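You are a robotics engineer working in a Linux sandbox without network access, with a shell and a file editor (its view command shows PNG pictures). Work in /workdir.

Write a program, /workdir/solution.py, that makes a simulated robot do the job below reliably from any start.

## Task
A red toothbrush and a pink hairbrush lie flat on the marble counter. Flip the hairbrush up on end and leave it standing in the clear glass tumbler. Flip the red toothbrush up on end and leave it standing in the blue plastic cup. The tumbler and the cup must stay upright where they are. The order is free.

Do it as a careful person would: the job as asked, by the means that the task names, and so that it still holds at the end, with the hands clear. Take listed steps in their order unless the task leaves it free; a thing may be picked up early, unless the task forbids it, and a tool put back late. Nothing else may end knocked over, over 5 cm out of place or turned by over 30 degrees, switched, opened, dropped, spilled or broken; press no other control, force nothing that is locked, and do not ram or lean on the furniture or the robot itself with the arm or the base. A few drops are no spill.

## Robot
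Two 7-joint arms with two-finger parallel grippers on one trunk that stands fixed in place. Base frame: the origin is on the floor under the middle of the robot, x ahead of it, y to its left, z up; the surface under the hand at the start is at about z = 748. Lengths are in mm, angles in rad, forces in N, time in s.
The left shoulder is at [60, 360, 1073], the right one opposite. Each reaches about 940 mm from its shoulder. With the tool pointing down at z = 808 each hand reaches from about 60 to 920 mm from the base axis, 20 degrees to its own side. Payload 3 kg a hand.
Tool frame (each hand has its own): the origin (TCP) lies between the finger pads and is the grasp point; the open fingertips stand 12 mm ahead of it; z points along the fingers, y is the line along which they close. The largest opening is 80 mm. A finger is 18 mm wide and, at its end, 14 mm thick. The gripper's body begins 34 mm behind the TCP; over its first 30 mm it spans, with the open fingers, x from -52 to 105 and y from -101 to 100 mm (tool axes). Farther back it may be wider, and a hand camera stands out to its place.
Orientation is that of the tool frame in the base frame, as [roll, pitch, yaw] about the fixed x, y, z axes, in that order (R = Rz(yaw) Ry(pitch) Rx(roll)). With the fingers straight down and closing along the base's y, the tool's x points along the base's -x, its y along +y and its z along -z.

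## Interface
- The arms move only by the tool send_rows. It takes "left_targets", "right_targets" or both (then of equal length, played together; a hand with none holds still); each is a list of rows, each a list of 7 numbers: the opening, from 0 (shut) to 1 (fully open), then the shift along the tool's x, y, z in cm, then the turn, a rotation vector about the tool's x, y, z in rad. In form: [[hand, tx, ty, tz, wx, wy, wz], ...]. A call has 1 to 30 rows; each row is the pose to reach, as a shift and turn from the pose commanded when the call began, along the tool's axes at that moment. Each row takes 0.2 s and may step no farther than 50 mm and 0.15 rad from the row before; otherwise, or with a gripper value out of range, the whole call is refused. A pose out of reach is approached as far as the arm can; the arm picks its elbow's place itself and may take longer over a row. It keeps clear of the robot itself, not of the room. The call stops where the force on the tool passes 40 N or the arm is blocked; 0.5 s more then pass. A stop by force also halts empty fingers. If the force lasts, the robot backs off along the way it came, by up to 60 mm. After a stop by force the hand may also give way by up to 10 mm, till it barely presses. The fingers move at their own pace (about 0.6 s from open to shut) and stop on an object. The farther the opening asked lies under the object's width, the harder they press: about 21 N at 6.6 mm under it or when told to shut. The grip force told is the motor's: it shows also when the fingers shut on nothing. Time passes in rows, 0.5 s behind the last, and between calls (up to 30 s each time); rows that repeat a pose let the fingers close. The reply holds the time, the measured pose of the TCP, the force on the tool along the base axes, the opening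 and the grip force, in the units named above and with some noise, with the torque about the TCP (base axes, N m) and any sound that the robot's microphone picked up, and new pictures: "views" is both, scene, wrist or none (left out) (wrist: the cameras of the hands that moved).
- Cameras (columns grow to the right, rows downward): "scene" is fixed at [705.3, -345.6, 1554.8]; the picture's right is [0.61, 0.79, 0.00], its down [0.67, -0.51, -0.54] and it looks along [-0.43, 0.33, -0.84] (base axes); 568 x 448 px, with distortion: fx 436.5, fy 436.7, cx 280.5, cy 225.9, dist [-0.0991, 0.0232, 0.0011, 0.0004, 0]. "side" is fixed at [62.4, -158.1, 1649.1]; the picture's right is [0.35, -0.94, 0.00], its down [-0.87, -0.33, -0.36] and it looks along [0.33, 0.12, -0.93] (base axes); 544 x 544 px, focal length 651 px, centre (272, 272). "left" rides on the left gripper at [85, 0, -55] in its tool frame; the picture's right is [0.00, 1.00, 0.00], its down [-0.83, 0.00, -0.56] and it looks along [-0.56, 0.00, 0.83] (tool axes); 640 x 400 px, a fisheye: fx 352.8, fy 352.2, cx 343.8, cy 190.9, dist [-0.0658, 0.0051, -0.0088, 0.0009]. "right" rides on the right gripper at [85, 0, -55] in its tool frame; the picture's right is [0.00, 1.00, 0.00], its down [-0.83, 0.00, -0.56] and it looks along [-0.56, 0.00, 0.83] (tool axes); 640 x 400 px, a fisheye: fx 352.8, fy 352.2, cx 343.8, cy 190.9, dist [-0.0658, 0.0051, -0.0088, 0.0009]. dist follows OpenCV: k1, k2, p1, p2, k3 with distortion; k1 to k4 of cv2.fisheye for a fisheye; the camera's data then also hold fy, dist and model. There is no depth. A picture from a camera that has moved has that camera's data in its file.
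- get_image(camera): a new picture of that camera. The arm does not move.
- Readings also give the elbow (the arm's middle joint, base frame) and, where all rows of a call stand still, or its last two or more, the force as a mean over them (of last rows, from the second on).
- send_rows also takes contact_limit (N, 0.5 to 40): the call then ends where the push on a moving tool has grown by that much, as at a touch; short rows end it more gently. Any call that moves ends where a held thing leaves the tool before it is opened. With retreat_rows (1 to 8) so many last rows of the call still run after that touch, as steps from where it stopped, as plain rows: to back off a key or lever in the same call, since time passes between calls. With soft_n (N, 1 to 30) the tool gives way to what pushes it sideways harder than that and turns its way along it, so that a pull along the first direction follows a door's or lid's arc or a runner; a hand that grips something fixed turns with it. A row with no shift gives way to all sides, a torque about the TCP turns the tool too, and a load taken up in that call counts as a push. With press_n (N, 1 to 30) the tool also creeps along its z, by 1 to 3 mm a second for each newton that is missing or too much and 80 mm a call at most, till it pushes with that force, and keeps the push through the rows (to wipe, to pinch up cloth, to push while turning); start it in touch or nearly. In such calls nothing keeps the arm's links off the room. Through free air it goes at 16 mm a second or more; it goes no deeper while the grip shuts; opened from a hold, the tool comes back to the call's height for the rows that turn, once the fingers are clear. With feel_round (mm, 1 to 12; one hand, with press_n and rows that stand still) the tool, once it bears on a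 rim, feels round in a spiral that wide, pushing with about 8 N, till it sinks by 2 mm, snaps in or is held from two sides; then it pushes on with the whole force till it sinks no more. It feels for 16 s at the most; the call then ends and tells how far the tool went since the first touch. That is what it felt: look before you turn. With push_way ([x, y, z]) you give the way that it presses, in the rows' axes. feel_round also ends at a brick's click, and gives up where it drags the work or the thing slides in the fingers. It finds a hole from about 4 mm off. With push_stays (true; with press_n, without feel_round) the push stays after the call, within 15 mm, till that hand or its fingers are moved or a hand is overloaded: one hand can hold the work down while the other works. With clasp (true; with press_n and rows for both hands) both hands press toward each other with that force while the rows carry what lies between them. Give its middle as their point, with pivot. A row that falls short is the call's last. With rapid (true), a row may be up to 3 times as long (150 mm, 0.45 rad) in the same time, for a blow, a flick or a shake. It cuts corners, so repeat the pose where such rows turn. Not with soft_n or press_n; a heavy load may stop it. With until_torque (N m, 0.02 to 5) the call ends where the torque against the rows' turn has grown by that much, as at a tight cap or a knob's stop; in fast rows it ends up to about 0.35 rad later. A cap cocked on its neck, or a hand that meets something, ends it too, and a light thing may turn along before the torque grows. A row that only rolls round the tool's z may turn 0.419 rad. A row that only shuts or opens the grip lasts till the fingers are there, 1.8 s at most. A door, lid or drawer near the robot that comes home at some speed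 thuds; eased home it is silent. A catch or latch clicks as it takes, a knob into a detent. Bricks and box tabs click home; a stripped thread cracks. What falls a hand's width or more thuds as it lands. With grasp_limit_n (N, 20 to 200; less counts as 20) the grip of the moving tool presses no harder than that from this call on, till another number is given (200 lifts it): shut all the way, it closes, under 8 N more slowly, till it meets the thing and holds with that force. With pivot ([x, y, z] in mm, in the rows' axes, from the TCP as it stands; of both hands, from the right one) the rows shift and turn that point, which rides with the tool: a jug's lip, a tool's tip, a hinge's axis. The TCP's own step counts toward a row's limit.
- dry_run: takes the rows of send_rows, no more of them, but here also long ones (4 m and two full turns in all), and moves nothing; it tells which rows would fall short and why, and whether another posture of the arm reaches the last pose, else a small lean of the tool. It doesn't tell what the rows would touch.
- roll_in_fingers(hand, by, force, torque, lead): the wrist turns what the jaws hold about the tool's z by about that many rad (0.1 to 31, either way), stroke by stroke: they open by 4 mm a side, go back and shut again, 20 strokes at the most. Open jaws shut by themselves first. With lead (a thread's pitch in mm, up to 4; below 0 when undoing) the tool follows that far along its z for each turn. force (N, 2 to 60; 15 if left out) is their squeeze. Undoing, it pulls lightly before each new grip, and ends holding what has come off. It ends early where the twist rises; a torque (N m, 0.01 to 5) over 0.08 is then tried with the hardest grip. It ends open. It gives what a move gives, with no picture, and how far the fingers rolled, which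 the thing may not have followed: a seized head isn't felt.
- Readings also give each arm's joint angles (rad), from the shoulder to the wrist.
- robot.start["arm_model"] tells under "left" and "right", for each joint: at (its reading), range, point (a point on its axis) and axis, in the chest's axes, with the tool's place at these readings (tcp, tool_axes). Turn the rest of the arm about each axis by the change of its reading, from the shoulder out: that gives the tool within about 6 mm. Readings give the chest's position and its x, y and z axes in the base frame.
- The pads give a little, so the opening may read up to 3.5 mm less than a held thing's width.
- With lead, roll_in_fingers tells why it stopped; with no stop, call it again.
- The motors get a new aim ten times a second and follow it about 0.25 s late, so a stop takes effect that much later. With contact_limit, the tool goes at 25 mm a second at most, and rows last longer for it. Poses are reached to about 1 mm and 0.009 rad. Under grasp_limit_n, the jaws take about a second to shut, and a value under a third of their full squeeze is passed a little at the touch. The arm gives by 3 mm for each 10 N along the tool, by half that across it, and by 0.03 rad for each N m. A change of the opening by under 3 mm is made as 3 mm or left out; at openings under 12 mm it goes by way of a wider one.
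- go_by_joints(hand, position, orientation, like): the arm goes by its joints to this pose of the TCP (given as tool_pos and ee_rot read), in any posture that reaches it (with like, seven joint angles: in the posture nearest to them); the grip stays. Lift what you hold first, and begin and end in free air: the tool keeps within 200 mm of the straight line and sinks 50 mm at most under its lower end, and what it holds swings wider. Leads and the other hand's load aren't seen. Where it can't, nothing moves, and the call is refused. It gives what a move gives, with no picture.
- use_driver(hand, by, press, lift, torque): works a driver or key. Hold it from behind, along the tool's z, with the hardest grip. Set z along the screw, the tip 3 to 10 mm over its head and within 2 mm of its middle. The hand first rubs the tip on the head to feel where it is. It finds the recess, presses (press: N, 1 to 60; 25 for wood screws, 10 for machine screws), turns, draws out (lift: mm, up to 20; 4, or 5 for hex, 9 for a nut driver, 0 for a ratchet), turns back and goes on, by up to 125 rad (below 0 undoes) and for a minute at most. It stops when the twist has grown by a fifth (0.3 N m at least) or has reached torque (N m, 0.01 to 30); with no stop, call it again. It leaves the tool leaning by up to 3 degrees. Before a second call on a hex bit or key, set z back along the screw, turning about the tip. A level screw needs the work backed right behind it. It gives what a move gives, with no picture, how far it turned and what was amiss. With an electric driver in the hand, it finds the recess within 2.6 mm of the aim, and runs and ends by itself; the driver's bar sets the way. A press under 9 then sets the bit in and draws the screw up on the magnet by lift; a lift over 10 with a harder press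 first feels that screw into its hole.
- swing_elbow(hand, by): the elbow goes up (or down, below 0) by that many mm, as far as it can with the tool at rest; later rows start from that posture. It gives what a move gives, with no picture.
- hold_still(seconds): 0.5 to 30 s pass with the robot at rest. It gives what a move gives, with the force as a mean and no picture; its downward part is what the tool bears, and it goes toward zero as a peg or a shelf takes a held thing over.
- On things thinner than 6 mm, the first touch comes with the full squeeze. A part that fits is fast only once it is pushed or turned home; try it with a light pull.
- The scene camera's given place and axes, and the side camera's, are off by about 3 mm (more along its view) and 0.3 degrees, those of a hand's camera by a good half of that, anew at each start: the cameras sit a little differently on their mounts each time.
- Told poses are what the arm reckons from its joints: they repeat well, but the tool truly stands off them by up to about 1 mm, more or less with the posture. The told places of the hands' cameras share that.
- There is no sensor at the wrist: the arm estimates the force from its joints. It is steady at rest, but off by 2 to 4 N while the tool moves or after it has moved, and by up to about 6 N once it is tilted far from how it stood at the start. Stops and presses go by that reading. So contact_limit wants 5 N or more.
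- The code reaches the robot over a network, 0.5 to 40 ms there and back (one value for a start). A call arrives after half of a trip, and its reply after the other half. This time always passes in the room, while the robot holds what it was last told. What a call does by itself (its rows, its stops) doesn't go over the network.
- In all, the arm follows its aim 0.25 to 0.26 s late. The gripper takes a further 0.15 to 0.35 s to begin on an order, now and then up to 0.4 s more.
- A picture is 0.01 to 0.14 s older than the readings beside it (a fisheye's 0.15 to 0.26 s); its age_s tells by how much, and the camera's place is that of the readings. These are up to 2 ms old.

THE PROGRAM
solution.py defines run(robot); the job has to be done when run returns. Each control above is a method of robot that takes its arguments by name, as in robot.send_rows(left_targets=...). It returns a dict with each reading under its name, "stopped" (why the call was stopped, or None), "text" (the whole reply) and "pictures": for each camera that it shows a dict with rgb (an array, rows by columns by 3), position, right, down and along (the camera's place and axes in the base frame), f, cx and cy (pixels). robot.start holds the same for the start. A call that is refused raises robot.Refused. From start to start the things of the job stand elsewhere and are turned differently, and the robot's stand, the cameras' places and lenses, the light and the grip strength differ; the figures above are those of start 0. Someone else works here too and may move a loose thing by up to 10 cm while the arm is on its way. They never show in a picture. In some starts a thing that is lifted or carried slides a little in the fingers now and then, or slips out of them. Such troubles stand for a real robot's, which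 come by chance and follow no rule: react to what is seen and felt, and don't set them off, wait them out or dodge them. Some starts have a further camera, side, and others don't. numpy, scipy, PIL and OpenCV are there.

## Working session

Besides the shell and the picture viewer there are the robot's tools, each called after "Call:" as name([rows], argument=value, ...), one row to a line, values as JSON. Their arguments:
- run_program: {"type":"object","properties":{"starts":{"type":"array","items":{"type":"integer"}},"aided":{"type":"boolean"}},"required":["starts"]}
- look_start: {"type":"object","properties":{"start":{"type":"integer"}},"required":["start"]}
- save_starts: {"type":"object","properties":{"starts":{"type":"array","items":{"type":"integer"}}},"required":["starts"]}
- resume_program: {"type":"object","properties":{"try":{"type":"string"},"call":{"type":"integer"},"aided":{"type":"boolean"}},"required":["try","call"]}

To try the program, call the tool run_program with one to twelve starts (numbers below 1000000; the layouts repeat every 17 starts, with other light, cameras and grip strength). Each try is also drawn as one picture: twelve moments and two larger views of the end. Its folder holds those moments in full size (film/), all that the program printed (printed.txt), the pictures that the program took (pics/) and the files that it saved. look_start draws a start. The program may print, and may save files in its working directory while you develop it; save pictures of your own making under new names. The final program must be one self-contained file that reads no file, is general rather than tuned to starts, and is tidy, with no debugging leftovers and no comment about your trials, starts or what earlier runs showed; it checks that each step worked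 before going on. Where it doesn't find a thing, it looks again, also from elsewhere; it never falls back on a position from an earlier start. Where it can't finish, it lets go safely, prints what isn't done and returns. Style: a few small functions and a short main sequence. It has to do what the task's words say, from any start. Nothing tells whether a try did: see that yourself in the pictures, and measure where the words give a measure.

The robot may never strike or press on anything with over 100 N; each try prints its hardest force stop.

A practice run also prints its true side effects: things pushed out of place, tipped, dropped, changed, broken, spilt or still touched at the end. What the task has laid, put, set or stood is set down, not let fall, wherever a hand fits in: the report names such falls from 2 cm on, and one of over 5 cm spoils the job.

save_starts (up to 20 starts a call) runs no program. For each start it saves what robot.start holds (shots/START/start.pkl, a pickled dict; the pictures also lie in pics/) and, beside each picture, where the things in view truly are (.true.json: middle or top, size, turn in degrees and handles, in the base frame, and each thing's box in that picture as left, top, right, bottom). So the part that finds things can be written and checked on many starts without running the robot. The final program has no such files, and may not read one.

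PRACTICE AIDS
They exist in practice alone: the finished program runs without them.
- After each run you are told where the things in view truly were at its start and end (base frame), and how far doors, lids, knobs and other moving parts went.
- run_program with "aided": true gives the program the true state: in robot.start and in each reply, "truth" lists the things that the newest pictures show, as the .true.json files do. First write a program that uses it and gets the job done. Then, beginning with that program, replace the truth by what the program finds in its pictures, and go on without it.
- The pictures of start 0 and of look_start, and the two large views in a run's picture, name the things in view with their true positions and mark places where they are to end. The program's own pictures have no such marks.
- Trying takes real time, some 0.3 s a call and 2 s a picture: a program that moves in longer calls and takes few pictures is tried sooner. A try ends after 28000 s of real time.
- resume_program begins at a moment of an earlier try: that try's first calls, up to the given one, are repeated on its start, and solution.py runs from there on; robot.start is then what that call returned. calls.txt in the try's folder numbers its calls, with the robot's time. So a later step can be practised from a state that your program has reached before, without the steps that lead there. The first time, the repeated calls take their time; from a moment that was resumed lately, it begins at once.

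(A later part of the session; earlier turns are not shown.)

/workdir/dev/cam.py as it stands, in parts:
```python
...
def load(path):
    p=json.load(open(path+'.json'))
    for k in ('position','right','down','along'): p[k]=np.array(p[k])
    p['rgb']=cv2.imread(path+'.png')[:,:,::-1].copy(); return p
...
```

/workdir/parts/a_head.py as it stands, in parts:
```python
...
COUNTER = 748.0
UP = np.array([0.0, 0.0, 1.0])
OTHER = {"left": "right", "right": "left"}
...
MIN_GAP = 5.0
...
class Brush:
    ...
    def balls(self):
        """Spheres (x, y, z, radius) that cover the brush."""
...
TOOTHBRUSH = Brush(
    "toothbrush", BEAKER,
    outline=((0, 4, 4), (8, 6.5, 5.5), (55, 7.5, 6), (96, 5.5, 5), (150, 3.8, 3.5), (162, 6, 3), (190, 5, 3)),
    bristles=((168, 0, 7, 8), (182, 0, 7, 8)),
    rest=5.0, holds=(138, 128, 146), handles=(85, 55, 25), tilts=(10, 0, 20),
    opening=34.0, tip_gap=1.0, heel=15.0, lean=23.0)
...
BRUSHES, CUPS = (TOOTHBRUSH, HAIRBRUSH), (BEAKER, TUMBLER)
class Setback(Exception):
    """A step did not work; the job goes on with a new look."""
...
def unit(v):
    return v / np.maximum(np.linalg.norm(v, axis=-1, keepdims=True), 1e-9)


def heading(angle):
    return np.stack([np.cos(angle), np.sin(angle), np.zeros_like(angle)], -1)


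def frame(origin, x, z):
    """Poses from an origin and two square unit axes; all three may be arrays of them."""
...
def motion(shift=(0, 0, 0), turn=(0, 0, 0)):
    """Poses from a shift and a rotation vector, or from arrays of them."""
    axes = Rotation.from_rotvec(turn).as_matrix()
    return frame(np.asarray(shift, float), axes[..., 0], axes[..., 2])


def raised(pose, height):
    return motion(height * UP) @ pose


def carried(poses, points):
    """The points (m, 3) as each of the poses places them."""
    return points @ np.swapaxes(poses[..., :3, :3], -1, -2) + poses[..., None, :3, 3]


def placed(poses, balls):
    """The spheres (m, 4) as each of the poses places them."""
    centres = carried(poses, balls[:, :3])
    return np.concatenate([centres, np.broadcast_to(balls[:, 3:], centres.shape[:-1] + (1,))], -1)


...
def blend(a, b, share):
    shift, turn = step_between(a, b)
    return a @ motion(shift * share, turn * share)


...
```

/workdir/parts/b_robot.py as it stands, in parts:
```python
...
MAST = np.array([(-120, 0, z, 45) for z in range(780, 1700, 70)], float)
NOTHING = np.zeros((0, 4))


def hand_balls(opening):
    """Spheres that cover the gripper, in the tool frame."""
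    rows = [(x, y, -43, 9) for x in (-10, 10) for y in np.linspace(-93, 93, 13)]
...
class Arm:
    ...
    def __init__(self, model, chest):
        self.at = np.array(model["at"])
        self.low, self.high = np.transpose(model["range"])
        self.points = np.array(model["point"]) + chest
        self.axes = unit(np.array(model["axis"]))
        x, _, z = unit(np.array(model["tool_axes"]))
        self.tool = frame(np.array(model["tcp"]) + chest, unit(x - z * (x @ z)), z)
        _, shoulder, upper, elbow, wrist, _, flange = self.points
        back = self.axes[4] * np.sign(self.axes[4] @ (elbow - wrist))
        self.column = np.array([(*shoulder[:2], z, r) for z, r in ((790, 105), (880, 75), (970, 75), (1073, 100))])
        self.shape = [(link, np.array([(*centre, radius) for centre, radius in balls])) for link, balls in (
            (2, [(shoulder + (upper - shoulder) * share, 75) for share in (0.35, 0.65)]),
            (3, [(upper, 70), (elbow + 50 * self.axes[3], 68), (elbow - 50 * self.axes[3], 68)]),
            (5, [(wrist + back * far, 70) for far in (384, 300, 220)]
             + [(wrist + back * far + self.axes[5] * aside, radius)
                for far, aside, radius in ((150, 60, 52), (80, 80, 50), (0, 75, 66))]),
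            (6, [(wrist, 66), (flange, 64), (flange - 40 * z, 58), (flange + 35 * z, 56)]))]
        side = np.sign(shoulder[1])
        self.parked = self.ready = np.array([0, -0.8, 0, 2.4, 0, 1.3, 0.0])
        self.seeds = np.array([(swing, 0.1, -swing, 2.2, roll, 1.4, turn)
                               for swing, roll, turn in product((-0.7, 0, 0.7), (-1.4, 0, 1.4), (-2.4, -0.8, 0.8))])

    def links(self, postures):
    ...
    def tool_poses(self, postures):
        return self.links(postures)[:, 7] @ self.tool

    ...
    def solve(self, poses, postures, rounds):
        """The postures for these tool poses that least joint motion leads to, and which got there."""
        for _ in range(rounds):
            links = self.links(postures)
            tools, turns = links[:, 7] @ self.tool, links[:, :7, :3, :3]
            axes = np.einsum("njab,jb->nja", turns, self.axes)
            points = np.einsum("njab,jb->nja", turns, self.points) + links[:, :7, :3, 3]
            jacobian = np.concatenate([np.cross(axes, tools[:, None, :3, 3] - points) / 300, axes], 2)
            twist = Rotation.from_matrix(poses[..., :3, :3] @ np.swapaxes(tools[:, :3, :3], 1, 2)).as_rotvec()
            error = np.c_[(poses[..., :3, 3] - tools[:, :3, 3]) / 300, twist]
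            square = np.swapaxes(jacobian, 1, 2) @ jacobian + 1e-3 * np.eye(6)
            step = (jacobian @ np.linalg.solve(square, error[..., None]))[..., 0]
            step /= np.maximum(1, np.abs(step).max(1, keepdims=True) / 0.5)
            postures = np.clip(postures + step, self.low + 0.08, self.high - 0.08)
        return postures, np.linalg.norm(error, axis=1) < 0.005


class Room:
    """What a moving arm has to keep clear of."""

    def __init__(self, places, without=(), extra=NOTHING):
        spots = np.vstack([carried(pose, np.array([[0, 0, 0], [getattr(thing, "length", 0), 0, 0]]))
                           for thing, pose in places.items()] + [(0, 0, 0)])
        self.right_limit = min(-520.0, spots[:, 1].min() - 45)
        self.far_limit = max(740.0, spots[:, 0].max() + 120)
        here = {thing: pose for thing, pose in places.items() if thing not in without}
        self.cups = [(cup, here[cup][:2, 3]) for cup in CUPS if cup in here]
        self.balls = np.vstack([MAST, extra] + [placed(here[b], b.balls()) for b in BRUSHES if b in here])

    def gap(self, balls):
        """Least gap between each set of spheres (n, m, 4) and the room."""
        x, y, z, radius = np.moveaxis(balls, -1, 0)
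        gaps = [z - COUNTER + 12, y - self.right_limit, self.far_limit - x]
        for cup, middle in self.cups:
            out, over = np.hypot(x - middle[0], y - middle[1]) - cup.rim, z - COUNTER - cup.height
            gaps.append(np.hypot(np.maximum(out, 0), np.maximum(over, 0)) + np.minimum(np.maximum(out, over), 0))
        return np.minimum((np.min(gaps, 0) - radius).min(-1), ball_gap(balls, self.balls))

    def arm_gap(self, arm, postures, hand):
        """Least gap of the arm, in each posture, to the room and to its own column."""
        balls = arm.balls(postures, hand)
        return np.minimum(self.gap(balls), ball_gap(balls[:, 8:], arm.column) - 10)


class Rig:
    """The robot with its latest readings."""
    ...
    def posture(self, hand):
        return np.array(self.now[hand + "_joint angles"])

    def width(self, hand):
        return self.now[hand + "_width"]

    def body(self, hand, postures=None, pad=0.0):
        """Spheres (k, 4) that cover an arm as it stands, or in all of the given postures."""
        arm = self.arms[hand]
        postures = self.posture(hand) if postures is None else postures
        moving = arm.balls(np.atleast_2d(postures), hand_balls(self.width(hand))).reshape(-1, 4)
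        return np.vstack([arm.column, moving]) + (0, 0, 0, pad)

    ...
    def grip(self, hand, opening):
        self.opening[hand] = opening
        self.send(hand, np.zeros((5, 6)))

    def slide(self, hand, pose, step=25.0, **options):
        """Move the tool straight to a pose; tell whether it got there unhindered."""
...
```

View /workdir/pics/a.png

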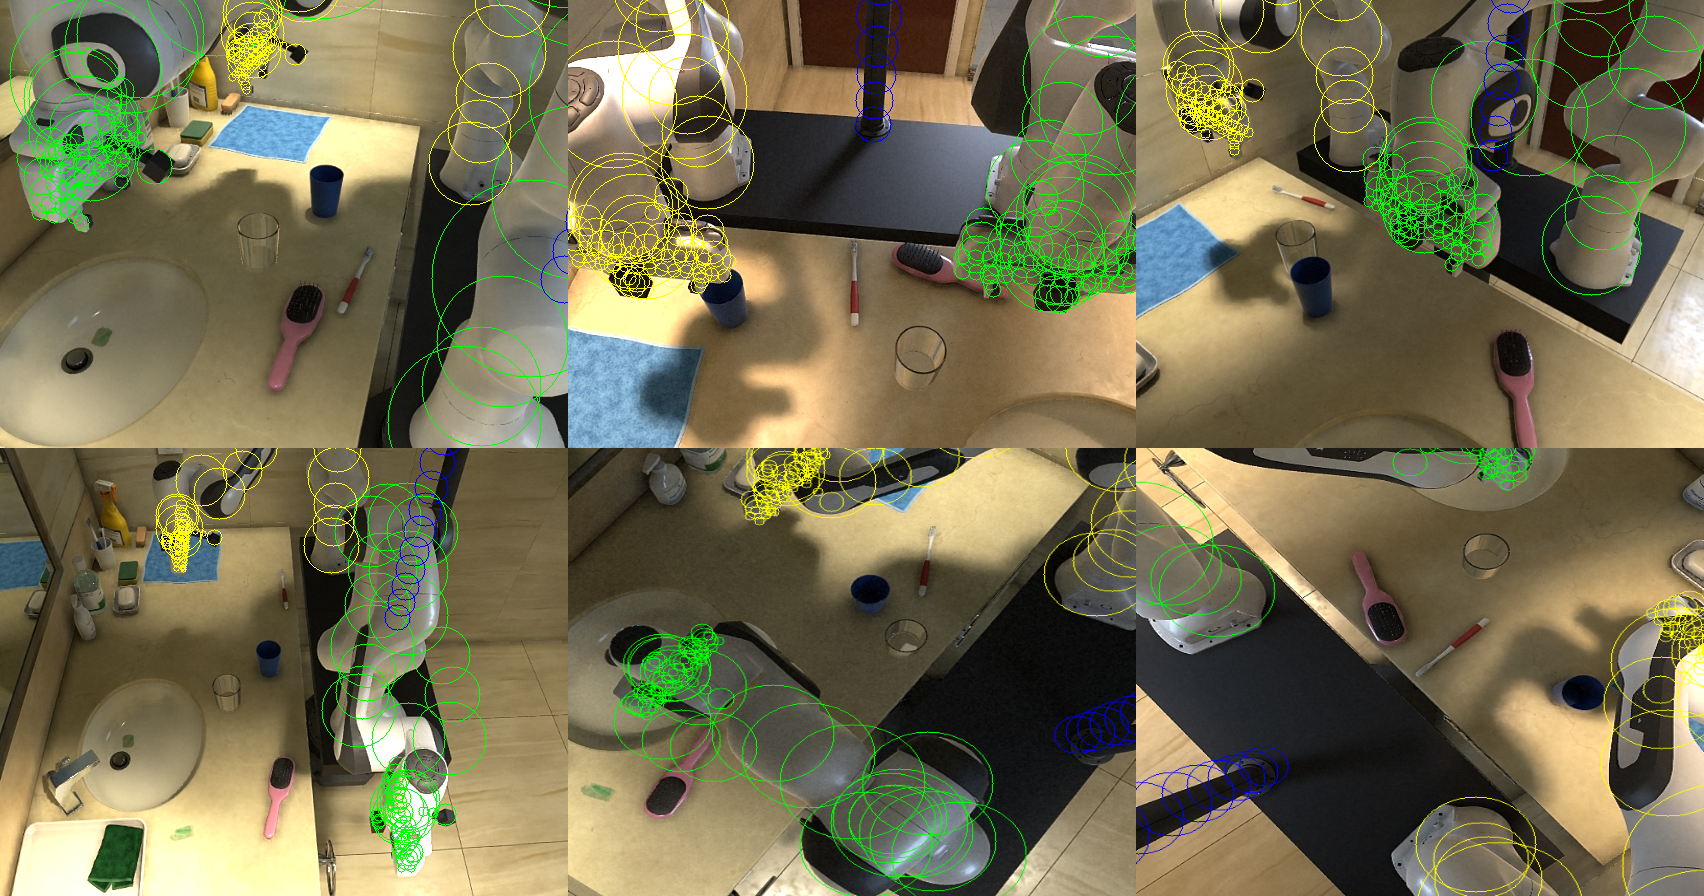

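```bash
cd /workdir; python3 - <<'EOF'
p='parts/b_robot.py'; s=open(p).read()
s=s.replace("""        self.column = np""","""        inward = -np.sign(shoulder[1]) * self.axes[5]
        self.column = np""")
s=s.replace("wrist + back * far + self.axes[5] * aside","wrist + back * far + inward * aside")
s=s.replace("(flange - 40 * z, 58)","(flange - 55 * z, 60)")
s=s.replace("""        side = np.sign(shoulder[1])
        self.parked = self.ready = np.array([0, -0.8, 0, 2.4, 0, 1.3, 0.0])
        self.seeds = np.array([(swing, 0.1, -swing, 2.2, roll, 1.4, turn)
                               for swing, roll, turn in product((-0.7, 0, 0.7), (-1.4, 0, 1.4), (-2.4, -0.8, 0.8))])
""","")
s=s.replace("""NOTHING = np.zeros((0, 4))
""","""NOTHING = np.zeros((0, 4))
PARKED = np.array([0.0, -0.75, 0.0, 2.35, 0.0, 1.65, 0.0])
SEEDS = np.array([(swing, 0.1, 0.4 - swing, 2.2, roll, 1.4, turn)
                  for swing, roll, turn in product((-0.5, 0.3, 1.0), (-1.4, 0.0, 1.4), (-2.2, 0.6))])
""")
open(p,'w').write(s)
EOF
cat > parts/d_plan.py <<'EOF'
# ---------------------------------------------------------------- planning

HOVER = 120.0


@dataclass
class Plan:
    """One pick and the put that follows it."""
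    brush: Brush
    hand: str
    grasp: np.ndarray       # tool pose on the lying brush
    hold: np.ndarray        # the brush's pose in the tool frame
    above: np.ndarray       # posture over the grasp
    goal: np.ndarray        # the brush's pose where it is let go
    cost: float
    sweep: np.ndarray       # postures that the arm passes
    carry: list = None      # route to the pose over the cup; none if the brush is only shifted


def follow(arm, room, postures, poses, hand):
    """Lead the arm from each posture along its row of tool poses (n, k, 4, 4).

    Returns the postures (n, k, 7) and a cost, which is infinite where the way is not open.
    """
    track, cost, gap = [], np.zeros(len(postures)), np.full(len(postures), np.inf)
    for k in range(poses.shape[1]):
        live = np.isfinite(cost)
        postures = postures.copy()
        if live.any():
            postures[live], reached = arm.solve(poses[live, k], postures[live], 6 if k else 24)
            cost[np.flatnonzero(live)[~reached]] = np.inf
        live = np.isfinite(cost)
        if live.any():
            gap[live] = np.minimum(gap[live], room.arm_gap(arm, postures[live], hand))
            cost[gap < MIN_GAP] = np.inf
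        track.append(postures)
    track = np.stack(track, 1)
    slack = np.minimum(track - arm.low, arm.high - track).min((1, 2))
    cost[np.abs(np.diff(track, axis=1)).max((1, 2), initial=0) > 0.7] = np.inf
    return track, cost + np.maximum(0, 35 - gap) / 10 + 6 * np.maximum(0, 0.4 - slack)


def ways(arm, room, poses, hand, near):
    """For rows of tool poses, all open ways as (cost, row, postures), the best first."""
    rows = np.flatnonzero(room.gap(placed(poses, hand)).min(1) >= MIN_GAP)
    if not len(rows):
        return []
    seeds = np.vstack([near, SEEDS])
    rows, seeds = np.repeat(rows, len(seeds)), np.tile(seeds, (len(rows), 1))
    track, cost = follow(arm, room, seeds, poses[rows], hand)
    cost += 0.25 * np.linalg.norm(track[:, 0] - near, axis=1)
    return [(cost[i], rows[i], track[i]) for i in np.argsort(cost) if np.isfinite(cost[i])]


def passed(route):
    """Closely spaced postures along a route."""
    return np.vstack([np.linspace(a, b, int(np.abs(b - a).max() / 0.07) + 2) for a, b in zip(route, route[1:])])


def find_route(arm, room, start, end, hand):
    """Postures that lead from start to end by straight joint moves, or None."""
    ends = np.array([start, end])
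    needed = min(25.0, room.arm_gap(arm, ends, hand).min() - 2)
    detours = [[]]
    for height in (70, 170):
        first, last = arm.solve(raised(arm.tool_poses(ends), height), ends, 12)[0]
        detours += [[last], [first], [first, last]]
    for detour in detours + [[PARKED], [first, PARKED], [PARKED, last], [first, PARKED, last]]:
        if room.arm_gap(arm, passed([start, *detour, end]), hand).min() >= needed:
            return [*detour, end]
    return None


def grasp_pose(brush, lying, station, tilt, side):
    """The tool across a lying brush, leaning toward its head; side 1 has the camera on that side."""
    along, tilt = unit(lying[:3, 0] * (1, 1, 0)), np.radians(tilt)
    z = -np.sin(tilt) * along - np.cos(tilt) * UP
    tips = lying[:3, 3] + station * lying[:3, 0]
    tips[2] = COUNTER + brush.tip_gap + 9 * abs(np.sin(tilt))
    return frame(tips - 12 * z, side * (np.cos(tilt) * along - np.sin(tilt) * UP), z)


def grasp_ways(arm, room, brush, lying, stations):
    """Open ways down onto the brush as (cost, grasp pose, postures), the best one of each grasp."""
    choices = list(product(enumerate(stations), enumerate(brush.tilts), (1, -1)))
    grasps = np.array([grasp_pose(brush, lying, station, tilt, side) for (_, station), (_, tilt), side in choices])
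    descents = np.stack([raised(grasps, height) for height in (HOVER, HOVER / 2, HOVER / 4, 0)], 1)
    best = {}
    for cost, row, track in ways(arm, room, descents, hand_balls(brush.opening), PARKED):
        (i, _), (j, _), side = choices[row]
        best.setdefault(row, (cost + 0.4 * (i + j) + 0.8 * (side < 0), grasps[row], track))
    return sorted(best.values(), key=lambda way: way[0])


def standing_pose(brush, cup_pose, toward, lean, heel, height):
    """The brush in or over its cup, leaning toward a heading with its back first."""
    out = heading(np.asarray(toward, float))
    origin = cup_pose[:3, 3] - heel * out + (brush.cup.floor + height) * UP
    return frame(origin, np.sin(lean) * out + np.cos(lean) * UP, np.sin(lean) * UP - np.cos(lean) * out)


def entry_poses(brush, cup_pose, toward):
    """The brush's poses on its way from over the cup to where it is let go."""
    lean, depth = np.radians(brush.lean), brush.cup.height - brush.cup.floor
    return np.stack([standing_pose(brush, cup_pose, toward, lean * share, heel, height) for share, heel, height in (
        (0.3, 0.0, depth + 35), (0.4, 0.3 * brush.heel, depth / 2), (0.7, 0.8 * brush.heel, 8.0),
        (1.0, brush.heel, 1.0))], -3)


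def exit_poses(tool):
    back = tool @ motion((0, 0, -55))
    return np.stack([back, raised(back @ motion((0, 0, -25)), 90)], -3)


def plan_entry(arm, places, brush, hold, start, others):
    """The best way to stand a held brush in its cup: (cost, goal, carry route, postures), or None."""
    room, apart = Room(places, [brush], others), Room(places, [brush, brush.cup])
    hand = hand_balls(brush.opening)
    loaded = np.vstack([hand, placed(hold, brush.balls())])
    entries = entry_poses(brush, places[brush.cup], np.arange(0, 2 * np.pi, np.pi / 10))
    spare = apart.gap(placed(entries, brush.balls())).min(1)
    entries, spare = entries[spare > 15], spare[spare > 15]
    tools = entries @ np.linalg.inv(hold)
    found = ways(arm, room, np.concatenate([tools, exit_poses(tools[:, -1])], 1), hand, start) if len(tools) else []
    found = sorted(((cost + max(0, 90 - spare[row]) / 25, row, track) for cost, row, track in found),
                   key=lambda way: way[0])
    for cost, row, track in found[:8]:
        route = find_route(arm, room, start, track[0], loaded)
        if route:
            return cost + 0.5 * len(route), entries[row, -1], route, np.vstack([passed([start, *route]), track])
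    return None


def plan_standing(rig, places, brush, tries=4):
    """The best plan, with either arm, to take a lying brush straight to its cup, or None."""
    plans = []
    for hand, arm in rig.arms.items():
        others, count = rig.body(OTHER[hand], PARKED, pad=20), 0
        for cost, grasp, track in grasp_ways(arm, Room(places, [brush], others), brush, places[brush], brush.holds):
            if count >= tries or any(plan.cost < cost + 1 for plan in plans):
                break
            hold = np.linalg.inv(grasp) @ places[brush]
            entry = plan_entry(arm, places, brush, hold, track[0], others)
            count += 1 if entry else 0.4
            if entry:
                more, goal, route, sweep = entry
                plans.append(Plan(brush, hand, grasp, hold, track[0], goal, cost + more, np.vstack([track, sweep]), route))
    return min(plans, key=lambda plan: plan.cost, default=None)


EOF
cat > dev/truthplaces.py <<'EOF'
def true_places(things):
    out={}
    for t in things:
        if 'centre' not in t or 'size' not in t: continue
        for b in BRUSHES:
            if t['name']==b.name and not (b is TOOTHBRUSH and t['centre'][2]==846 and t['tilt']==81):
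                c=np.array(t['centre']); x=unit(c-np.array(t['handles'][0])); 
                if t['tilt']<8 and c[2]<775:
                    x=heading(np.radians(t['yaw'])); o=c-x*b.length/2; o[2]=COUNTER+b.rest
                    out[b]=frame(o,x,UP)
                else:
                    z=unit(UP-x*x[2]); out[b]=frame(c-x*b.length/2,x,z)
        for c in CUPS:
            if t['name']==c.name: out[c]=motion((t['centre'][0],t['centre'][1],COUNTER))
    return out
EOF
cat > dev/plantest.py <<'EOF'
import sys,pickle,json,time,glob
exec(''.join(open(f'/workdir/{f}').read() for f in ('parts/a_head.py','parts/b_robot.py','parts/d_plan.py','dev/truthplaces.py')))
np.set_printoptions(precision=2,suppress=True,linewidth=200)
class R: pass
for i in map(int,sys.argv[1:]):
    R.start=pickle.load(open(f'/workdir/shots/{i}/start.pkl','rb')); rig=Rig(R)
    places=true_places([t for f in glob.glob(f'/workdir/shots/{i}/pics/*.true.json') for t in json.load(open(f))['things']])
    for b in BRUSHES:
        t=time.time(); p=plan_standing(rig,places,b)
        if p is None: print(i,b.name,'NONE',round(time.time()-t,1)); continue
        H=np.linalg.inv(p.hold)
        print(i,b.name[:5],p.hand,'cost %.1f t %.1f'%(p.cost,time.time()-t),'d %.0f tilt %.0f side %d'%(H[0,3],np.degrees(np.arcsin(-H[0,2])),np.sign(H[0,0])),'lean to %.0f'%np.degrees(np.arctan2(p.goal[1,0],p.goal[0,0])),len(p.carry),p.above,p.carry[-1])
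        places[b]=p.goal
EOF
export OMP_NUM_THREADS=1; (python3 dev/plantest.py 0 1 2 3 4 5 6 7 8 > /tmp/p1 2>&1 & python3 dev/plantest.py 9 10 11 12 13 14 15 16 > /tmp/p2 2>&1; wait); cat /tmp/p1 /tmp/p2
```

```text
0 toothbrush NONE 0.0
0 hairb right cost 7.7 t 1.7 d 140 tilt 8 side 1 lean to -72 2 [ 0.13  0.35  0.67  2.22 -0.14  0.71 -1.94] [ 0.18  0.02  0.59  2.44 -1.05  1.63 -0.6 ]
1 tooth right cost 8.9 t 1.8 d 142 tilt 20 side 1 lean to -72 2 [-0.69 -0.15  1.94  2.65  1.18  0.22 -1.3 ] [-0.65 -0.52  1.59  2.32 -0.42  1.43 -0.92]
1 hairb right cost 7.4 t 1.8 d 152 tilt 8 side 1 lean to -36 2 [ 0.67  0.52  0.45  1.96 -0.27  0.6  -0.28] [ 0.97  0.42  0.2   1.87 -1.29  1.6  -0.82]
2 toothbrush NONE 0.0
2 hairb right cost 7.5 t 1.1 d 140 tilt 8 side 1 lean to -18 2 [ 0.73  0.3   0.44  2.29 -0.28  0.45  0.19] [ 0.88  0.39  0.26  1.97 -1.53  1.35 -0.83]
3 tooth left cost 8.6 t 1.5 d 142 tilt 20 side 1 lean to -90 2 [ 0.32  0.59  0.59  1.88  0.03  0.85 -1.86] [ 0.28  1.01  0.96  1.64 -1.02 -0.08 -3.08]
3 hairbrush NONE 0.0
4 tooth left cost 8.6 t 1.5 d 142 tilt 20 side 1 lean to -162 2 [ 1.17  0.56  0.11  1.83 -0.6   0.65  1.45] [0.25 0.61 0.47 1.56 0.64 1.68 0.9 ]
4 hairbrush NONE 0.7
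5 tooth left cost 9.4 t 2.6 d 140 tilt 10 side 1 lean to 54 2 [ 0.62  0.87  0.66  1.4  -0.51  1.23 -2.89] [ 1.    0.43  0.26  1.85 -1.01  1.87 -0.67]
5 hairb left cost 7.1 t 0.9 d 152 tilt 8 side 1 lean to 18 1 [ 0.99 -0.71 -1.6   2.62 -0.88  0.79 -1.28] [ 1.62 -0.09 -0.15  2.54 -1.24  1.5  -0.66]
6 tooth right cost 10.6 t 0.9 d 150 tilt 20 side 1 lean to -126 2 [-0.4  -0.27  0.86  2.87  1.16  0.54 -1.99] [-1.26 -0.63  1.45  2.4  -0.25  1.54 -0.93]
6 hairb right cost 7.5 t 1.5 d 152 tilt 8 side 1 lean to -90 2 [ 0.62  0.69  0.51  1.69 -0.26  0.8  -1.03] [ 0.61  0.05  0.47  2.34 -0.52  1.98 -0.34]
7 tooth left cost 9.3 t 0.7 d 140 tilt 10 side 1 lean to 72 1 [ 0.82  1.11  0.77  1.   -0.69  1.43 -2.99] [ 0.82  0.6   0.2   1.56 -1.    1.97 -0.73]
7 hairb left cost 9.7 t 3.3 d 150 tilt -0 side 1 lean to -144 3 [-1.12 -0.56  1.29  2.85  0.92  0.7   0.01] [-0.14  0.81  0.89  1.7   0.77  1.43  1.01]
8 tooth left cost 11.1 t 0.6 d 130 tilt 10 side 1 lean to 72 2 [ 0.62  0.67  0.76  1.8  -0.55  1.08 -3.04] [ 0.41 -0.06  0.74  2.5  -0.7   1.78 -0.48]
8 hairb left cost 10.9 t 0.4 d 148 tilt -8 side 1 lean to -108 2 [ 0.34 -0.83 -1.34  2.89 -0.97  0.95  1.26] [ 1.37 -1.18 -1.67  2.53  0.31  1.2   1.17]
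9 tooth left cost 8.7 t 1.9 d 142 tilt 20 side 1 lean to 18 2 [ 0.52  0.72  0.64  1.66 -0.16  1.11 -2.17] [ 0.76  0.12  0.74  2.24 -1.13  1.47 -0.77]
9 hairb left cost 9.2 t 1.1 d 152 tilt 8 side 1 lean to -108 2 [-1.22 -0.67  1.27  2.92  0.83  0.74  1.46] [-0.86 -0.21  1.02  2.57  1.38  1.59  0.65]
10 toothbrush NONE 2.0
10 hairb right cost 7.9 t 2.0 d 152 tilt 8 side 1 lean to 162 3 [ 0.77  0.63  0.3   1.72 -0.35  0.7   0.59] [0.16 0.63 0.5  1.61 0.72 1.8  0.86]
11 toothbrush NONE 0.0
11 hairb left cost 7.6 t 1.9 d 140 tilt 8 side 1 lean to 72 1 [ 1.63 -0.43 -1.52  2.64 -0.58  0.76 -2.33] [ 1.5   0.04 -0.21  2.39 -0.6   1.89 -0.4 ]
12 tooth right cost 9.9 t 1.9 d 142 tilt 20 side 1 lean to -54 1 [-0.06 -0.24  0.04  2.92  0.78  0.51 -2.05] [-0.82 -0.73  1.44  2.5  -0.55  0.79 -1.2 ]
12 hairb left cost 8.3 t 0.9 d 150 tilt -0 side 1 lean to 18 1 [ 0.93 -0.56 -1.33  2.82 -0.93  0.7  -0.39] [ 1.34  0.25 -0.41  2.22 -1.67  1.2  -0.68]
13 tooth right cost 8.3 t 1.1 d 142 tilt 20 side 1 lean to -18 1 [-0.02  0.05 -0.03  2.53  0.38  0.82 -2.53] [-0.31 -0.61  1.25  2.62 -0.96  0.58 -1.06]
13 hairb left cost 8.0 t 0.8 d 140 tilt 8 side 1 lean to 36 2 [ 0.02  0.11 -0.05  2.45  0.12  0.7  -2.68] [ 0.51  0.16  0.3   2.28 -1.52  1.31 -0.73]
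14 tooth right cost 10.2 t 1.0 d 140 tilt 10 side -1 lean to 108 2 [ 0.37  0.47  0.17  1.91 -0.03  0.94  0.32] [-0.09  0.52 -0.05  1.69  1.08  1.74 -2.33]
14 hairb left cost 7.7 t 0.6 d 140 tilt 8 side 1 lean to 36 2 [-0.29  0.4   0.22  2.05  0.08  0.71 -1.72] [ 0.75  0.68 -0.06  1.5  -1.44  1.2  -1.02]
15 tooth left cost 9.1 t 1.3 d 140 tilt 10 side 1 lean to -18 2 [ 0.5   1.01  0.37  1.03 -0.16  1.18 -1.77] [ 1.15  0.96 -0.37  1.07 -1.4   0.47 -1.25]
15 hairb left cost 7.7 t 1.2 d 140 tilt 8 side 1 lean to 18 2 [ 0.06  0.06  0.04  2.59  0.28  0.44 -1.3 ] [ 0.6   0.24  0.39  2.18 -1.65  1.25 -0.77]
16 tooth right cost 10.7 t 0.2 d 130 tilt 10 side -1 lean to 90 1 [-0.05  0.07 -0.13  2.53  0.22  0.68  0.65] [-0.01  0.42  0.42  1.94  1.48  0.99 -2.28]
16 hairb left cost 7.7 t 1.0 d 140 tilt 8 side 1 lean to 36 2 [-0.04  0.22  0.13  2.34  0.2   0.59 -1.69] [ 0.68  0.25  0.46  2.17 -1.33  1.57 -0.71]
```

```bash
cd /workdir; python3 - <<'EOF'
p='parts/b_robot.py'; s=open(p).read()
s=s.replace("self.low + 0.08, self.high - 0.08","self.low + 0.04, self.high - 0.04")
open(p,'w').write(s)
p='parts/d_plan.py'; s=open(p).read()
s+='''def shifted_poses(places, brush):
    """Nearby poses on the counter where a lying brush has more room, the most promising first."""
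    lying, room = places[brush], Room(places, [brush])
    middle = motion(lying[:3, 3] + brush.length / 2 * lying[:3, 0])
    steps = np.array(list(product((-40, 0, 40, 80), (-80, -40, 0, 40, 80), (0, -0.45, 0.45, -0.9, 0.9))))
    poses = middle @ motion(steps * (1, 1, 0), np.outer(steps[:, 2], UP)) @ np.linalg.inv(middle) @ lying
    ends = carried(poses, np.array([[0, 0, 0], [brush.length, 0, 0]]))
    known = footprints(places)
    inside = ((ends[..., :2] > known.min(0)[:2] - (0, 20)) & (ends[..., :2] < known.max(0)[:2] + 20)).all((1, 2))
    clear = np.min([room.gap(placed(raised(blend(lying, poses, share), 10), brush.balls()))
                    for share in (0.25, 0.5, 0.75, 1.0)], 0) > 10
    grasps = np.array([grasp_pose(brush, pose, brush.holds[0], brush.tilts[0], 1) for pose in poses])
    spare = room.gap(placed(grasps, hand_balls(0)[:HAND_BODY]))
    travel = np.linalg.norm(ends - carried(lying, np.array([[0, 0, 0], [brush.length, 0, 0]])), axis=-1).max(1)
    order = np.argsort(travel - 4 * np.minimum(spare, 25))
    return poses[order][(inside & clear & (spare > 10) & (travel > 1))[order]]


def shift_poses(grasp, target):
    """The tool's poses from a grasp, low over the counter, to setting the brush down and rising."""
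    return np.stack([raised(blend(grasp, target, share), height) for share, height in (
        (0, 12), (0.33, 12), (0.67, 12), (1, 12), (1, 0), (1, HOVER / 3), (1, HOVER))], -3)


def plan_shift(rig, places, brush):
    """A plan to lay a brush a little aside, where it can be taken to its cup, or None."""
    lying, hand_shape, options = places[brush], hand_balls(brush.opening), []
    for hand, arm in rig.arms.items():
        room = Room(places, [brush], rig.body(OTHER[hand], PARKED, pad=20))
        options += [(*way, hand, room) for way in grasp_ways(arm, room, brush, lying, brush.handles + brush.holds)[:6]]
    options.sort(key=lambda option: option[0])
    for goal in shifted_poses(places, brush)[:25]:
        for cost, grasp, track, hand, room in options:
            hold = np.linalg.inv(grasp) @ lying
            poses = shift_poses(grasp, goal @ np.linalg.inv(hold))
            onward, more = follow(rig.arms[hand], room, track[-1:], poses[None], hand_shape)
            if np.isfinite(more[0]):
                if plan_standing(rig, {**places, brush: goal}, brush, tries=1):
                    return Plan(brush, hand, grasp, hold, track[0], goal, cost + more[0], np.vstack([track, onward[0]]))
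                break
    return None


'''
open(p,'w').write(s)
p='parts/b_robot.py'; s=open(p).read()
s=s.replace('''        spots = np.vstack([carried(pose, np.array([[0, 0, 0], [getattr(thing, "length", 0), 0, 0]]))
                           for thing, pose in places.items()] + [(0, 0, 0)])
''','''        spots = np.vstack([footprints(places), (0, 0, 0)])
''')
s=s.replace('''class Room:''','''def footprints(places):
    """The middles of the cups and the ends of the brushes."""
    return np.reshape([carried(pose, np.array([[0, 0, 0], [getattr(thing, "length", 0), 0, 0]]))
                       for thing, pose in places.items()], (-1, 3))


class Room:''')
s=s.replace("NOTHING = np.zeros((0, 4))\n","NOTHING = np.zeros((0, 4))\nHAND_BODY = 49\n")
open(p,'w').write(s)
p='dev/plantest.py'; s=open(p).read()
s=s.replace("""        if p is None: print(i,b.name,'NONE',round(time.time()-t,1)); continue
""","""        if p is None:
            p=plan_shift(rig,places,b)
            if p is None: print(i,b.name,'NONE',round(time.time()-t,1)); continue
            print(i,b.name,'SHIFT',p.hand,'t %.1f'%(time.time()-t),'d %.0f'%np.linalg.inv(p.hold)[0,3],(np.linalg.inv(places[b])@p.goal)[:2,[0,3]].ravel())
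            places[b]=p.goal; p=plan_standing(rig,places,b)
""")
open(p,'w').write(s)
EOF
export OMP_NUM_THREADS=1; (python3 dev/plantest.py 0 2 3 > /tmp/p1 2>&1 & python3 dev/plantest.py 4 10 11 > /tmp/p2 2>&1; wait); cat /tmp/p1 /tmp/p2
cat > dev/aided_job.py <<'EOF'
import pickle
np.set_printoptions(precision=2,suppress=True,linewidth=200)
LOG=[]
def snap(rig,cams,tag):
    T=[]
    for c in cams:
        if c in rig.robot.start['pictures']:
            r=rig.robot.get_image(camera=c); T+=r['truth']
            LOG.append(dict(tag=tag,cam=c,pic=r['pictures'][c],truth=r['truth'],now={k:v for k,v in rig.now.items() if k not in('pictures','truth','text')}))
    return T
def travel(rig,hand,q,places,load=NOTHING,without=()):
    route=find_route(rig.arms[hand],Room(places,without,rig.body(OTHER[hand],pad=20)),rig.posture(hand),q,np.vstack([hand_balls(rig.width(hand)),load]))
    if route is None: raise Setback('no route')
    rig.swing(hand,route)
def inhand(rig,hand,b,T,tag):
    t=[t for t in T if t['name']==b.name and t['centre'][2]!=846]
    if not t: print('   ',tag,'not seen'); return
    t=t[0]; I=np.linalg.inv(rig.pose(hand))
    print('   ',tag,'t',rig.now['clock'],'w',rig.width(hand),'grip',rig.now[hand+'_grip_force'],'F',rig.now[hand+'_ft_force'],'centre in tool',carried(I,np.array([t['centre']]))[0],'handle',carried(I,np.array(t['handles']))[0],'tilt',t['tilt'],'ftz',t['foot_top_z'],rig.now['stopped'])
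def do(rig,places,b):
    p=plan_standing(rig,places,b) or plan_shift(rig,places,b)
    if p is None: print('no plan'); return True
    h=p.hand; print(b.name,h,'shift' if p.carry is None else 'stand',p.cost)
    rig.grip(h,b.opening); travel(rig,h,p.above,places)
    T=snap(rig,[h],'above'); new=true_places(T); old=places[b]; places.update(new)
    if np.abs(places[b]-old).max()>8: print('moved',old[:3,3],places[b][:3,3]); return False
    ok=rig.slide(h,raised(p.grasp,30)); T=snap(rig,[h],'low'); inhand(rig,h,b,T,'low')
    ok=rig.slide(h,p.grasp,contact_limit=12); print('   down',ok,rig.pose(h)[:3,3]-p.grasp[:3,3],rig.now[h+'_ft_force'])
    rig.grip(h,0); inhand(rig,h,b,snap(rig,[h],'shut'),'shut')
    if p.carry is None:
        P=shift_poses(p.grasp,p.goal@np.linalg.inv(p.hold))
        for k in (0,3,4): rig.slide(h,P[k]); inhand(rig,h,b,snap(rig,[h],'shift'),'shift')
        rig.grip(h,b.opening); rig.slide(h,P[-1]); places.update(true_places(snap(rig,[h],'above'))); return False
    rig.slide(h,raised(p.grasp,HOVER)); inhand(rig,h,b,snap(rig,[h,OTHER[h],'scene'],'lifted'),'lifted')
    rig.swing(h,p.carry); T=snap(rig,[h,OTHER[h],'scene','side'],'hover'); inhand(rig,h,b,T,'hover')
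    if rig.width(h)<3: print('LOST'); rig.grip(h,80); return False
    new=true_places(T)
    if b.cup in new and np.abs(new[b.cup]-places[b.cup]).max()>5: print('CUP MOVED',new[b.cup][:3,3],places[b.cup][:3,3]); places[b.cup]=new[b.cup]
    tools=entry_poses(b,places[b.cup],np.arctan2(p.goal[1,0],p.goal[0,0]))@np.linalg.inv(p.hold)
    for t in tools:
        ok=rig.slide(h,t,contact_limit=8); inhand(rig,h,b,snap(rig,[OTHER[h]],'entry'),'entry %s'%ok)
    rig.grip(h,b.opening); inhand(rig,h,b,snap(rig,[h,OTHER[h]],'open'),'open')
    for t in exit_poses(rig.pose(h)): rig.slide(h,t)
    inhand(rig,h,b,snap(rig,[h],'exit'),'exit')
    places[b]=p.goal
    return True
def run(robot):
    rig=Rig(robot); places=true_places(robot.start['truth'])
    try:
        for b in BRUSHES:
            for k in range(4):
                for h in OTHER: travel(rig,h,PARKED,places)
                places.update({k:v for k,v in true_places(snap(rig,['left','right','scene','side'],'park')).items() if k in CUPS or v[2,0]<0.1})
                if do(rig,places,b): break
        for h in OTHER: travel(rig,h,PARKED,places)
        snap(rig,['left','right','scene','side'],'end')
    finally:
        pickle.dump(LOG,open('log.pkl','wb'))
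EOF
cat parts/a_head.py parts/b_robot.py parts/d_plan.py dev/truthplaces.py dev/aided_job.py > solution.py
```

```text
0 toothbrush SHIFT left t 1.1 d 87 [  0.9  -63.63  -0.43  73.86]
0 tooth left cost 9.5 t 2.8 d 140 tilt 10 side 1 lean to 18 2 [ 0.32  0.56  0.84  2.01 -0.6   1.   -3.24] [ 0.78  0.75  0.43  1.43 -1.64  1.44 -1.05]
0 hairb right cost 7.7 t 1.6 d 140 tilt 8 side 1 lean to -72 2 [ 0.13  0.35  0.67  2.22 -0.14  0.71 -1.94] [ 0.18  0.02  0.59  2.44 -1.05  1.63 -0.6 ]
2 toothbrush SHIFT right t 1.1 d 87 [  0.9    9.46   0.43 -41.32]
2 tooth left cost 8.4 t 2.9 d 140 tilt 10 side 1 lean to -126 1 [-0.52 -0.4   1.72  2.58  0.42  0.57  1.4 ] [-0.14  0.81  1.16  1.9   0.81  0.76  1.12]
2 hairb right cost 7.5 t 1.7 d 140 tilt 8 side 1 lean to -18 2 [ 0.73  0.3   0.44  2.29 -0.28  0.45  0.19] [ 0.88  0.39  0.26  1.97 -1.53  1.35 -0.83]
3 tooth left cost 8.6 t 1.5 d 142 tilt 20 side 1 lean to -90 2 [ 0.32  0.59  0.59  1.88  0.03  0.85 -1.86] [ 0.28  1.01  0.96  1.64 -1.02 -0.08 -3.08]
3 hairbrush NONE 0.4
4 tooth left cost 8.6 t 1.7 d 142 tilt 20 side 1 lean to -162 2 [ 1.17  0.56  0.11  1.83 -0.6   0.65  1.45] [0.25 0.61 0.47 1.56 0.64 1.68 0.9 ]
4 hairbrush SHIFT right t 2.8 d 85 [  1.     4.18  -0.   -39.78]
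4 hairb left cost 8.6 t 3.4 d 140 tilt 8 side 1 lean to 0 1 [ 0.9  -0.77 -1.38  2.87 -0.96  0.81 -1.26] [ 1.57 -0.04 -0.18  2.53 -1.55  1.25 -0.68]
10 tooth right cost 13.4 t 2.4 d 130 tilt 10 side -1 lean to 108 1 [-0.88 -0.74  1.19  3.    1.29  0.82  1.36] [-0.03 -0.03  0.09  2.5   1.19  1.49 -2.5 ]
10 hairb right cost 7.9 t 1.9 d 152 tilt 8 side 1 lean to 162 3 [ 0.77  0.63  0.3   1.72 -0.35  0.7   0.59] [0.16 0.63 0.5  1.61 0.72 1.8  0.86]
11 toothbrush SHIFT left t 1.3 d 57 [ 1.   18.42 -0.   53.49]
11 tooth right cost 8.1 t 3.0 d 142 tilt 20 side 1 lean to -90 1 [-0.15  0.29  0.76  2.32  0.15  0.79 -2.2 ] [-0.65 -0.68  1.46  2.42 -0.22  1.51 -0.96]
11 hairb left cost 7.6 t 1.8 d 140 tilt 8 side 1 lean to 72 1 [ 1.63 -0.43 -1.52  2.64 -0.58  0.76 -2.33] [ 1.5   0.04 -0.21  2.39 -0.6   1.89 -0.4 ]
```

Call:
run_program(starts=[13], aided=true)

```text
start 13: the program crashed; ended at 55 s after 50 calls; force stops 0; side effects: none; picture: runs/004_start13/film.png
truly, at the start (base frame, mm): hairbrush middle [499.0, 354.0, 768.0], turned 34.0 degrees; tumbler top [539.0, 95.0, 760.0], turned -2.0 degrees; toothbrush middle [445.0, -309.0, 756.0], turned -55.0 degrees; beaker top [408.0, -47.0, 752.0], turned 97.0 degrees; tumbler middle [539.0, 95.0, 794.0], turned -2.0 degrees; plastic cup middle [408.0, -47.0, 798.0], turned 97.0 degrees; blue cloth middle [709.0, -384.0, 749.0], its own corners [[562.0, -529.0, 749.0], [843.0, -531.0, 749.0], [851.0, -248.0, 749.0], [569.0, -245.0, 749.0]], 100% lying open; top vanity drawer middle [598.0, -233.0, 653.0], slid to 0.0 (shut 0.0, open 575.0); bar of soap middle [885.0, -150.0, 772.0], turned -81.0 degrees; soap dish middle [885.0, -150.0, 760.0], turned -85.0 degrees; lid middle [995.0, -135.0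, 949.0], turned -80.0 degrees; sponge middle [898.0, -287.0, 764.0]
truly, at the end (base frame, mm): hairbrush middle [499.0, 354.0, 768.0], turned 34.0 degrees; tumbler top [539.0, 95.0, 760.0], turned -2.0 degrees; toothbrush middle [443.0, -263.0, 756.0], turned -48.0 degrees; beaker top [408.0, -47.0, 752.0], turned 97.0 degrees; plastic cup middle [408.0, -47.0, 798.0], turned 97.0 degrees; top vanity drawer middle [598.0, -233.0, 653.0], slid to 0.0 (shut 0.0, open 575.0); blue cloth middle [709.0, -384.0, 749.0], its own corners [[562.0, -529.0, 749.0], [843.0, -531.0, 749.0], [851.0, -248.0, 749.0], [569.0, -245.0, 749.0]], 100% lying open; second vanity drawer middle [598.0, -233.0, 538.0], slid to 0.0 (shut 0.0, open 575.0); tumbler middle [539.0, 95.0, 794.0], turned -2.0 degrees
truly, parts that move: top vanity drawer slides from 0 (shut) to 575 (open) mm: 0 at the start, 0 to 0 on the way, 0 at the end; second vanity drawer slides from 0 (shut) to 575 (open) mm: 0 at the start, 0 to 0 on the way, 0 at the end; third vanity drawer slides from 0 (shut) to 575 (open) mm: 0 at the start, 0 to 0 on the way, 0 at the end; socket switch turns from -7 (shut) to 7 (open) degrees: -7 at the start, -7 to -7 on the way, -7 at the end
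toothbrush right stand 8.290436424623191
    low t 13.5 w 33.6 grip 0.0 F [-0.7, -0.5, 1.6] centre in tool [11.63 32.84 35.41] handle [-22.91  31.53  52.32] tilt 11 ftz [747.0, 766.0] None
   down False [1.28 0.39 6.15] [-1.2, -0.4, 2.7]
    shut t 17.4 w 0.0 grip 34.2 F [-1.2, -0.3, 1.4] centre in tool [ 3.04 35.39 13.75] handle [-30.74  34.82  30.37] tilt 11 ftz [747.0, 766.0] None
    lifted t 19.2 w 0.0 grip 33.5 F [-1.7, -0.5, 0.5] centre in tool [ 41.71  34.36 120.12] handle [  7.85  33.89 136.58] tilt 11 ftz [747.0, 766.0] None
    hover t 22.1 w 0.0 grip 34.0 F [-2.2, -4.8, -0.7] centre in tool [-184.02  292.88  233.37] handle [-200.92  269.97  208.73] tilt 11 ftz [747.0, 766.0] None
LOST
toothbrush right stand 8.290436424623191
moved [ 390.51 -231.18  753.  ] [ 390.02 -287.79  745.91]
toothbrush right stand 8.484236752011295
    low t 47.2 w 33.9 grip 0.0 F [-1.8, -0.3, 2.1] centre in tool [-37.91  -0.34  43.52] handle [-74.1   -0.55  53.94] tilt 11 ftz [747.0, 766.0] None
   down True [-0.05  0.12  0.52] [-0.4, -0.6, 1.7]
    shut t 51.0 w 7.0 grip 44.1 F [-0.2, -0.4, 1.2] centre in tool [-42.76   0.17  14.61] handle [-79.19  -1.02  25.15] tilt 10 ftz [747.0, 766.0] None
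    lifted t 52.8 w 7.0 grip 43.7 F [-1.7, -0.3, 0.7] centre in tool [-41.98   0.01  14.34] handle [-78.99  -0.68  24.87] tilt 11 ftz [865.0, 885.0] None
Traceback (most recent call last):
  File "solution.py", line 574, in run
    if do(rig,places,b): break
       ~~^^^^^^^^^^^^^^
  File "solution.py", line 555, in do
    rig.swing(h,p.carry); T=snap(rig,[h,OTHER[h],'scene','side'],'hover'); inhand(rig,h,b,T,'hover')
    ~~~~~~~~~^^^^^^^^^^^
  File "solution.py", line 310, in swing
    raise Setback(f"the {hand} arm was stopped: {self.now['stopped']}")
<run_path>.Setback: the right arm was stopped: stopped (right hand): the held thing left the tool; the commanded pose is now the measured one
```

```bash
cd /workdir; python3 -c "
import pickle
for e in pickle.load(open('runs/004_start13/log.pkl','rb')):
    print(e['tag'],e['cam'],e['now']['clock'],[(t['centre'],t['yaw'],t['tilt']) for t in e['truth'] if t['name']=='toothbrush'])
" | head -30; tail -8 runs/004_start13/calls.txt
```

```text
park left 4.2 [([445.0, -309.0, 756.0], -55.0, 0)]
park right 4.2 [([445.0, -309.0, 756.0], -55.0, 0)]
park scene 4.2 [([445.0, -309.0, 756.0], -55.0, 0)]
park side 4.2 [([445.0, -309.0, 756.0], -55.0, 0)]
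above right 12.0 [([445.0, -309.0, 756.0], -55.0, 0)]
low right 13.5 [([444.0, -366.0, 756.0], -56.0, 11)]
shut right 17.4 [([443.0, -366.0, 756.0], -56.0, 11)]
lifted right 19.2 [([443.0, -366.0, 756.0], -56.0, 11)]
lifted left 19.2 [([443.0, -366.0, 756.0], -56.0, 11)]
lifted scene 19.2 [([443.0, -366.0, 756.0], -56.0, 11)]
hover right 22.1 [([443.0, -366.0, 756.0], -56.0, 11)]
hover left 22.1 [([443.0, -366.0, 756.0], -56.0, 11)]
hover scene 22.1 [([443.0, -366.0, 756.0], -56.0, 11)]
hover side 22.1 [([443.0, -366.0, 756.0], -56.0, 11)]
park left 27.0 [([443.0, -366.0, 756.0], -56.0, 11)]
park right 27.0 [([443.0, -366.0, 756.0], -56.0, 11)]
park scene 27.0 [([443.0, -366.0, 756.0], -56.0, 11)]
park side 27.0 [([443.0, -366.0, 756.0], -56.0, 11)]
above right 34.8 [([443.0, -366.0, 756.0], -56.0, 11)]
park left 39.0 [([443.0, -366.0, 756.0], -56.0, 11)]
park right 39.0 [([443.0, -366.0, 756.0], -56.0, 11)]
park scene 39.0 [([443.0, -366.0, 756.0], -56.0, 11)]
park side 39.0 [([443.0, -366.0, 756.0], -56.0, 11)]
above right 45.6 [([443.0, -366.0, 756.0], -56.0, 11)]
low right 47.2 [([443.0, -366.0, 756.0], -56.0, 11)]
shut right 51.0 [([443.0, -366.0, 756.0], -57.0, 10)]
lifted right 52.8 [([443.0, -367.0, 875.0], -56.0, 11)]
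lifted left 52.8 [([443.0, -367.0, 875.0], -56.0, 11)]
lifted scene 52.8 [([443.0, -367.0, 875.0], -56.0, 11)]
43 49.1 s send_rows
44 51.0 s send_rows
45 51.0 s get_image
46 52.8 s send_rows
47 52.8 s get_image
48 52.8 s get_image
49 52.8 s get_image
50 55.0 s go_by_joints
```

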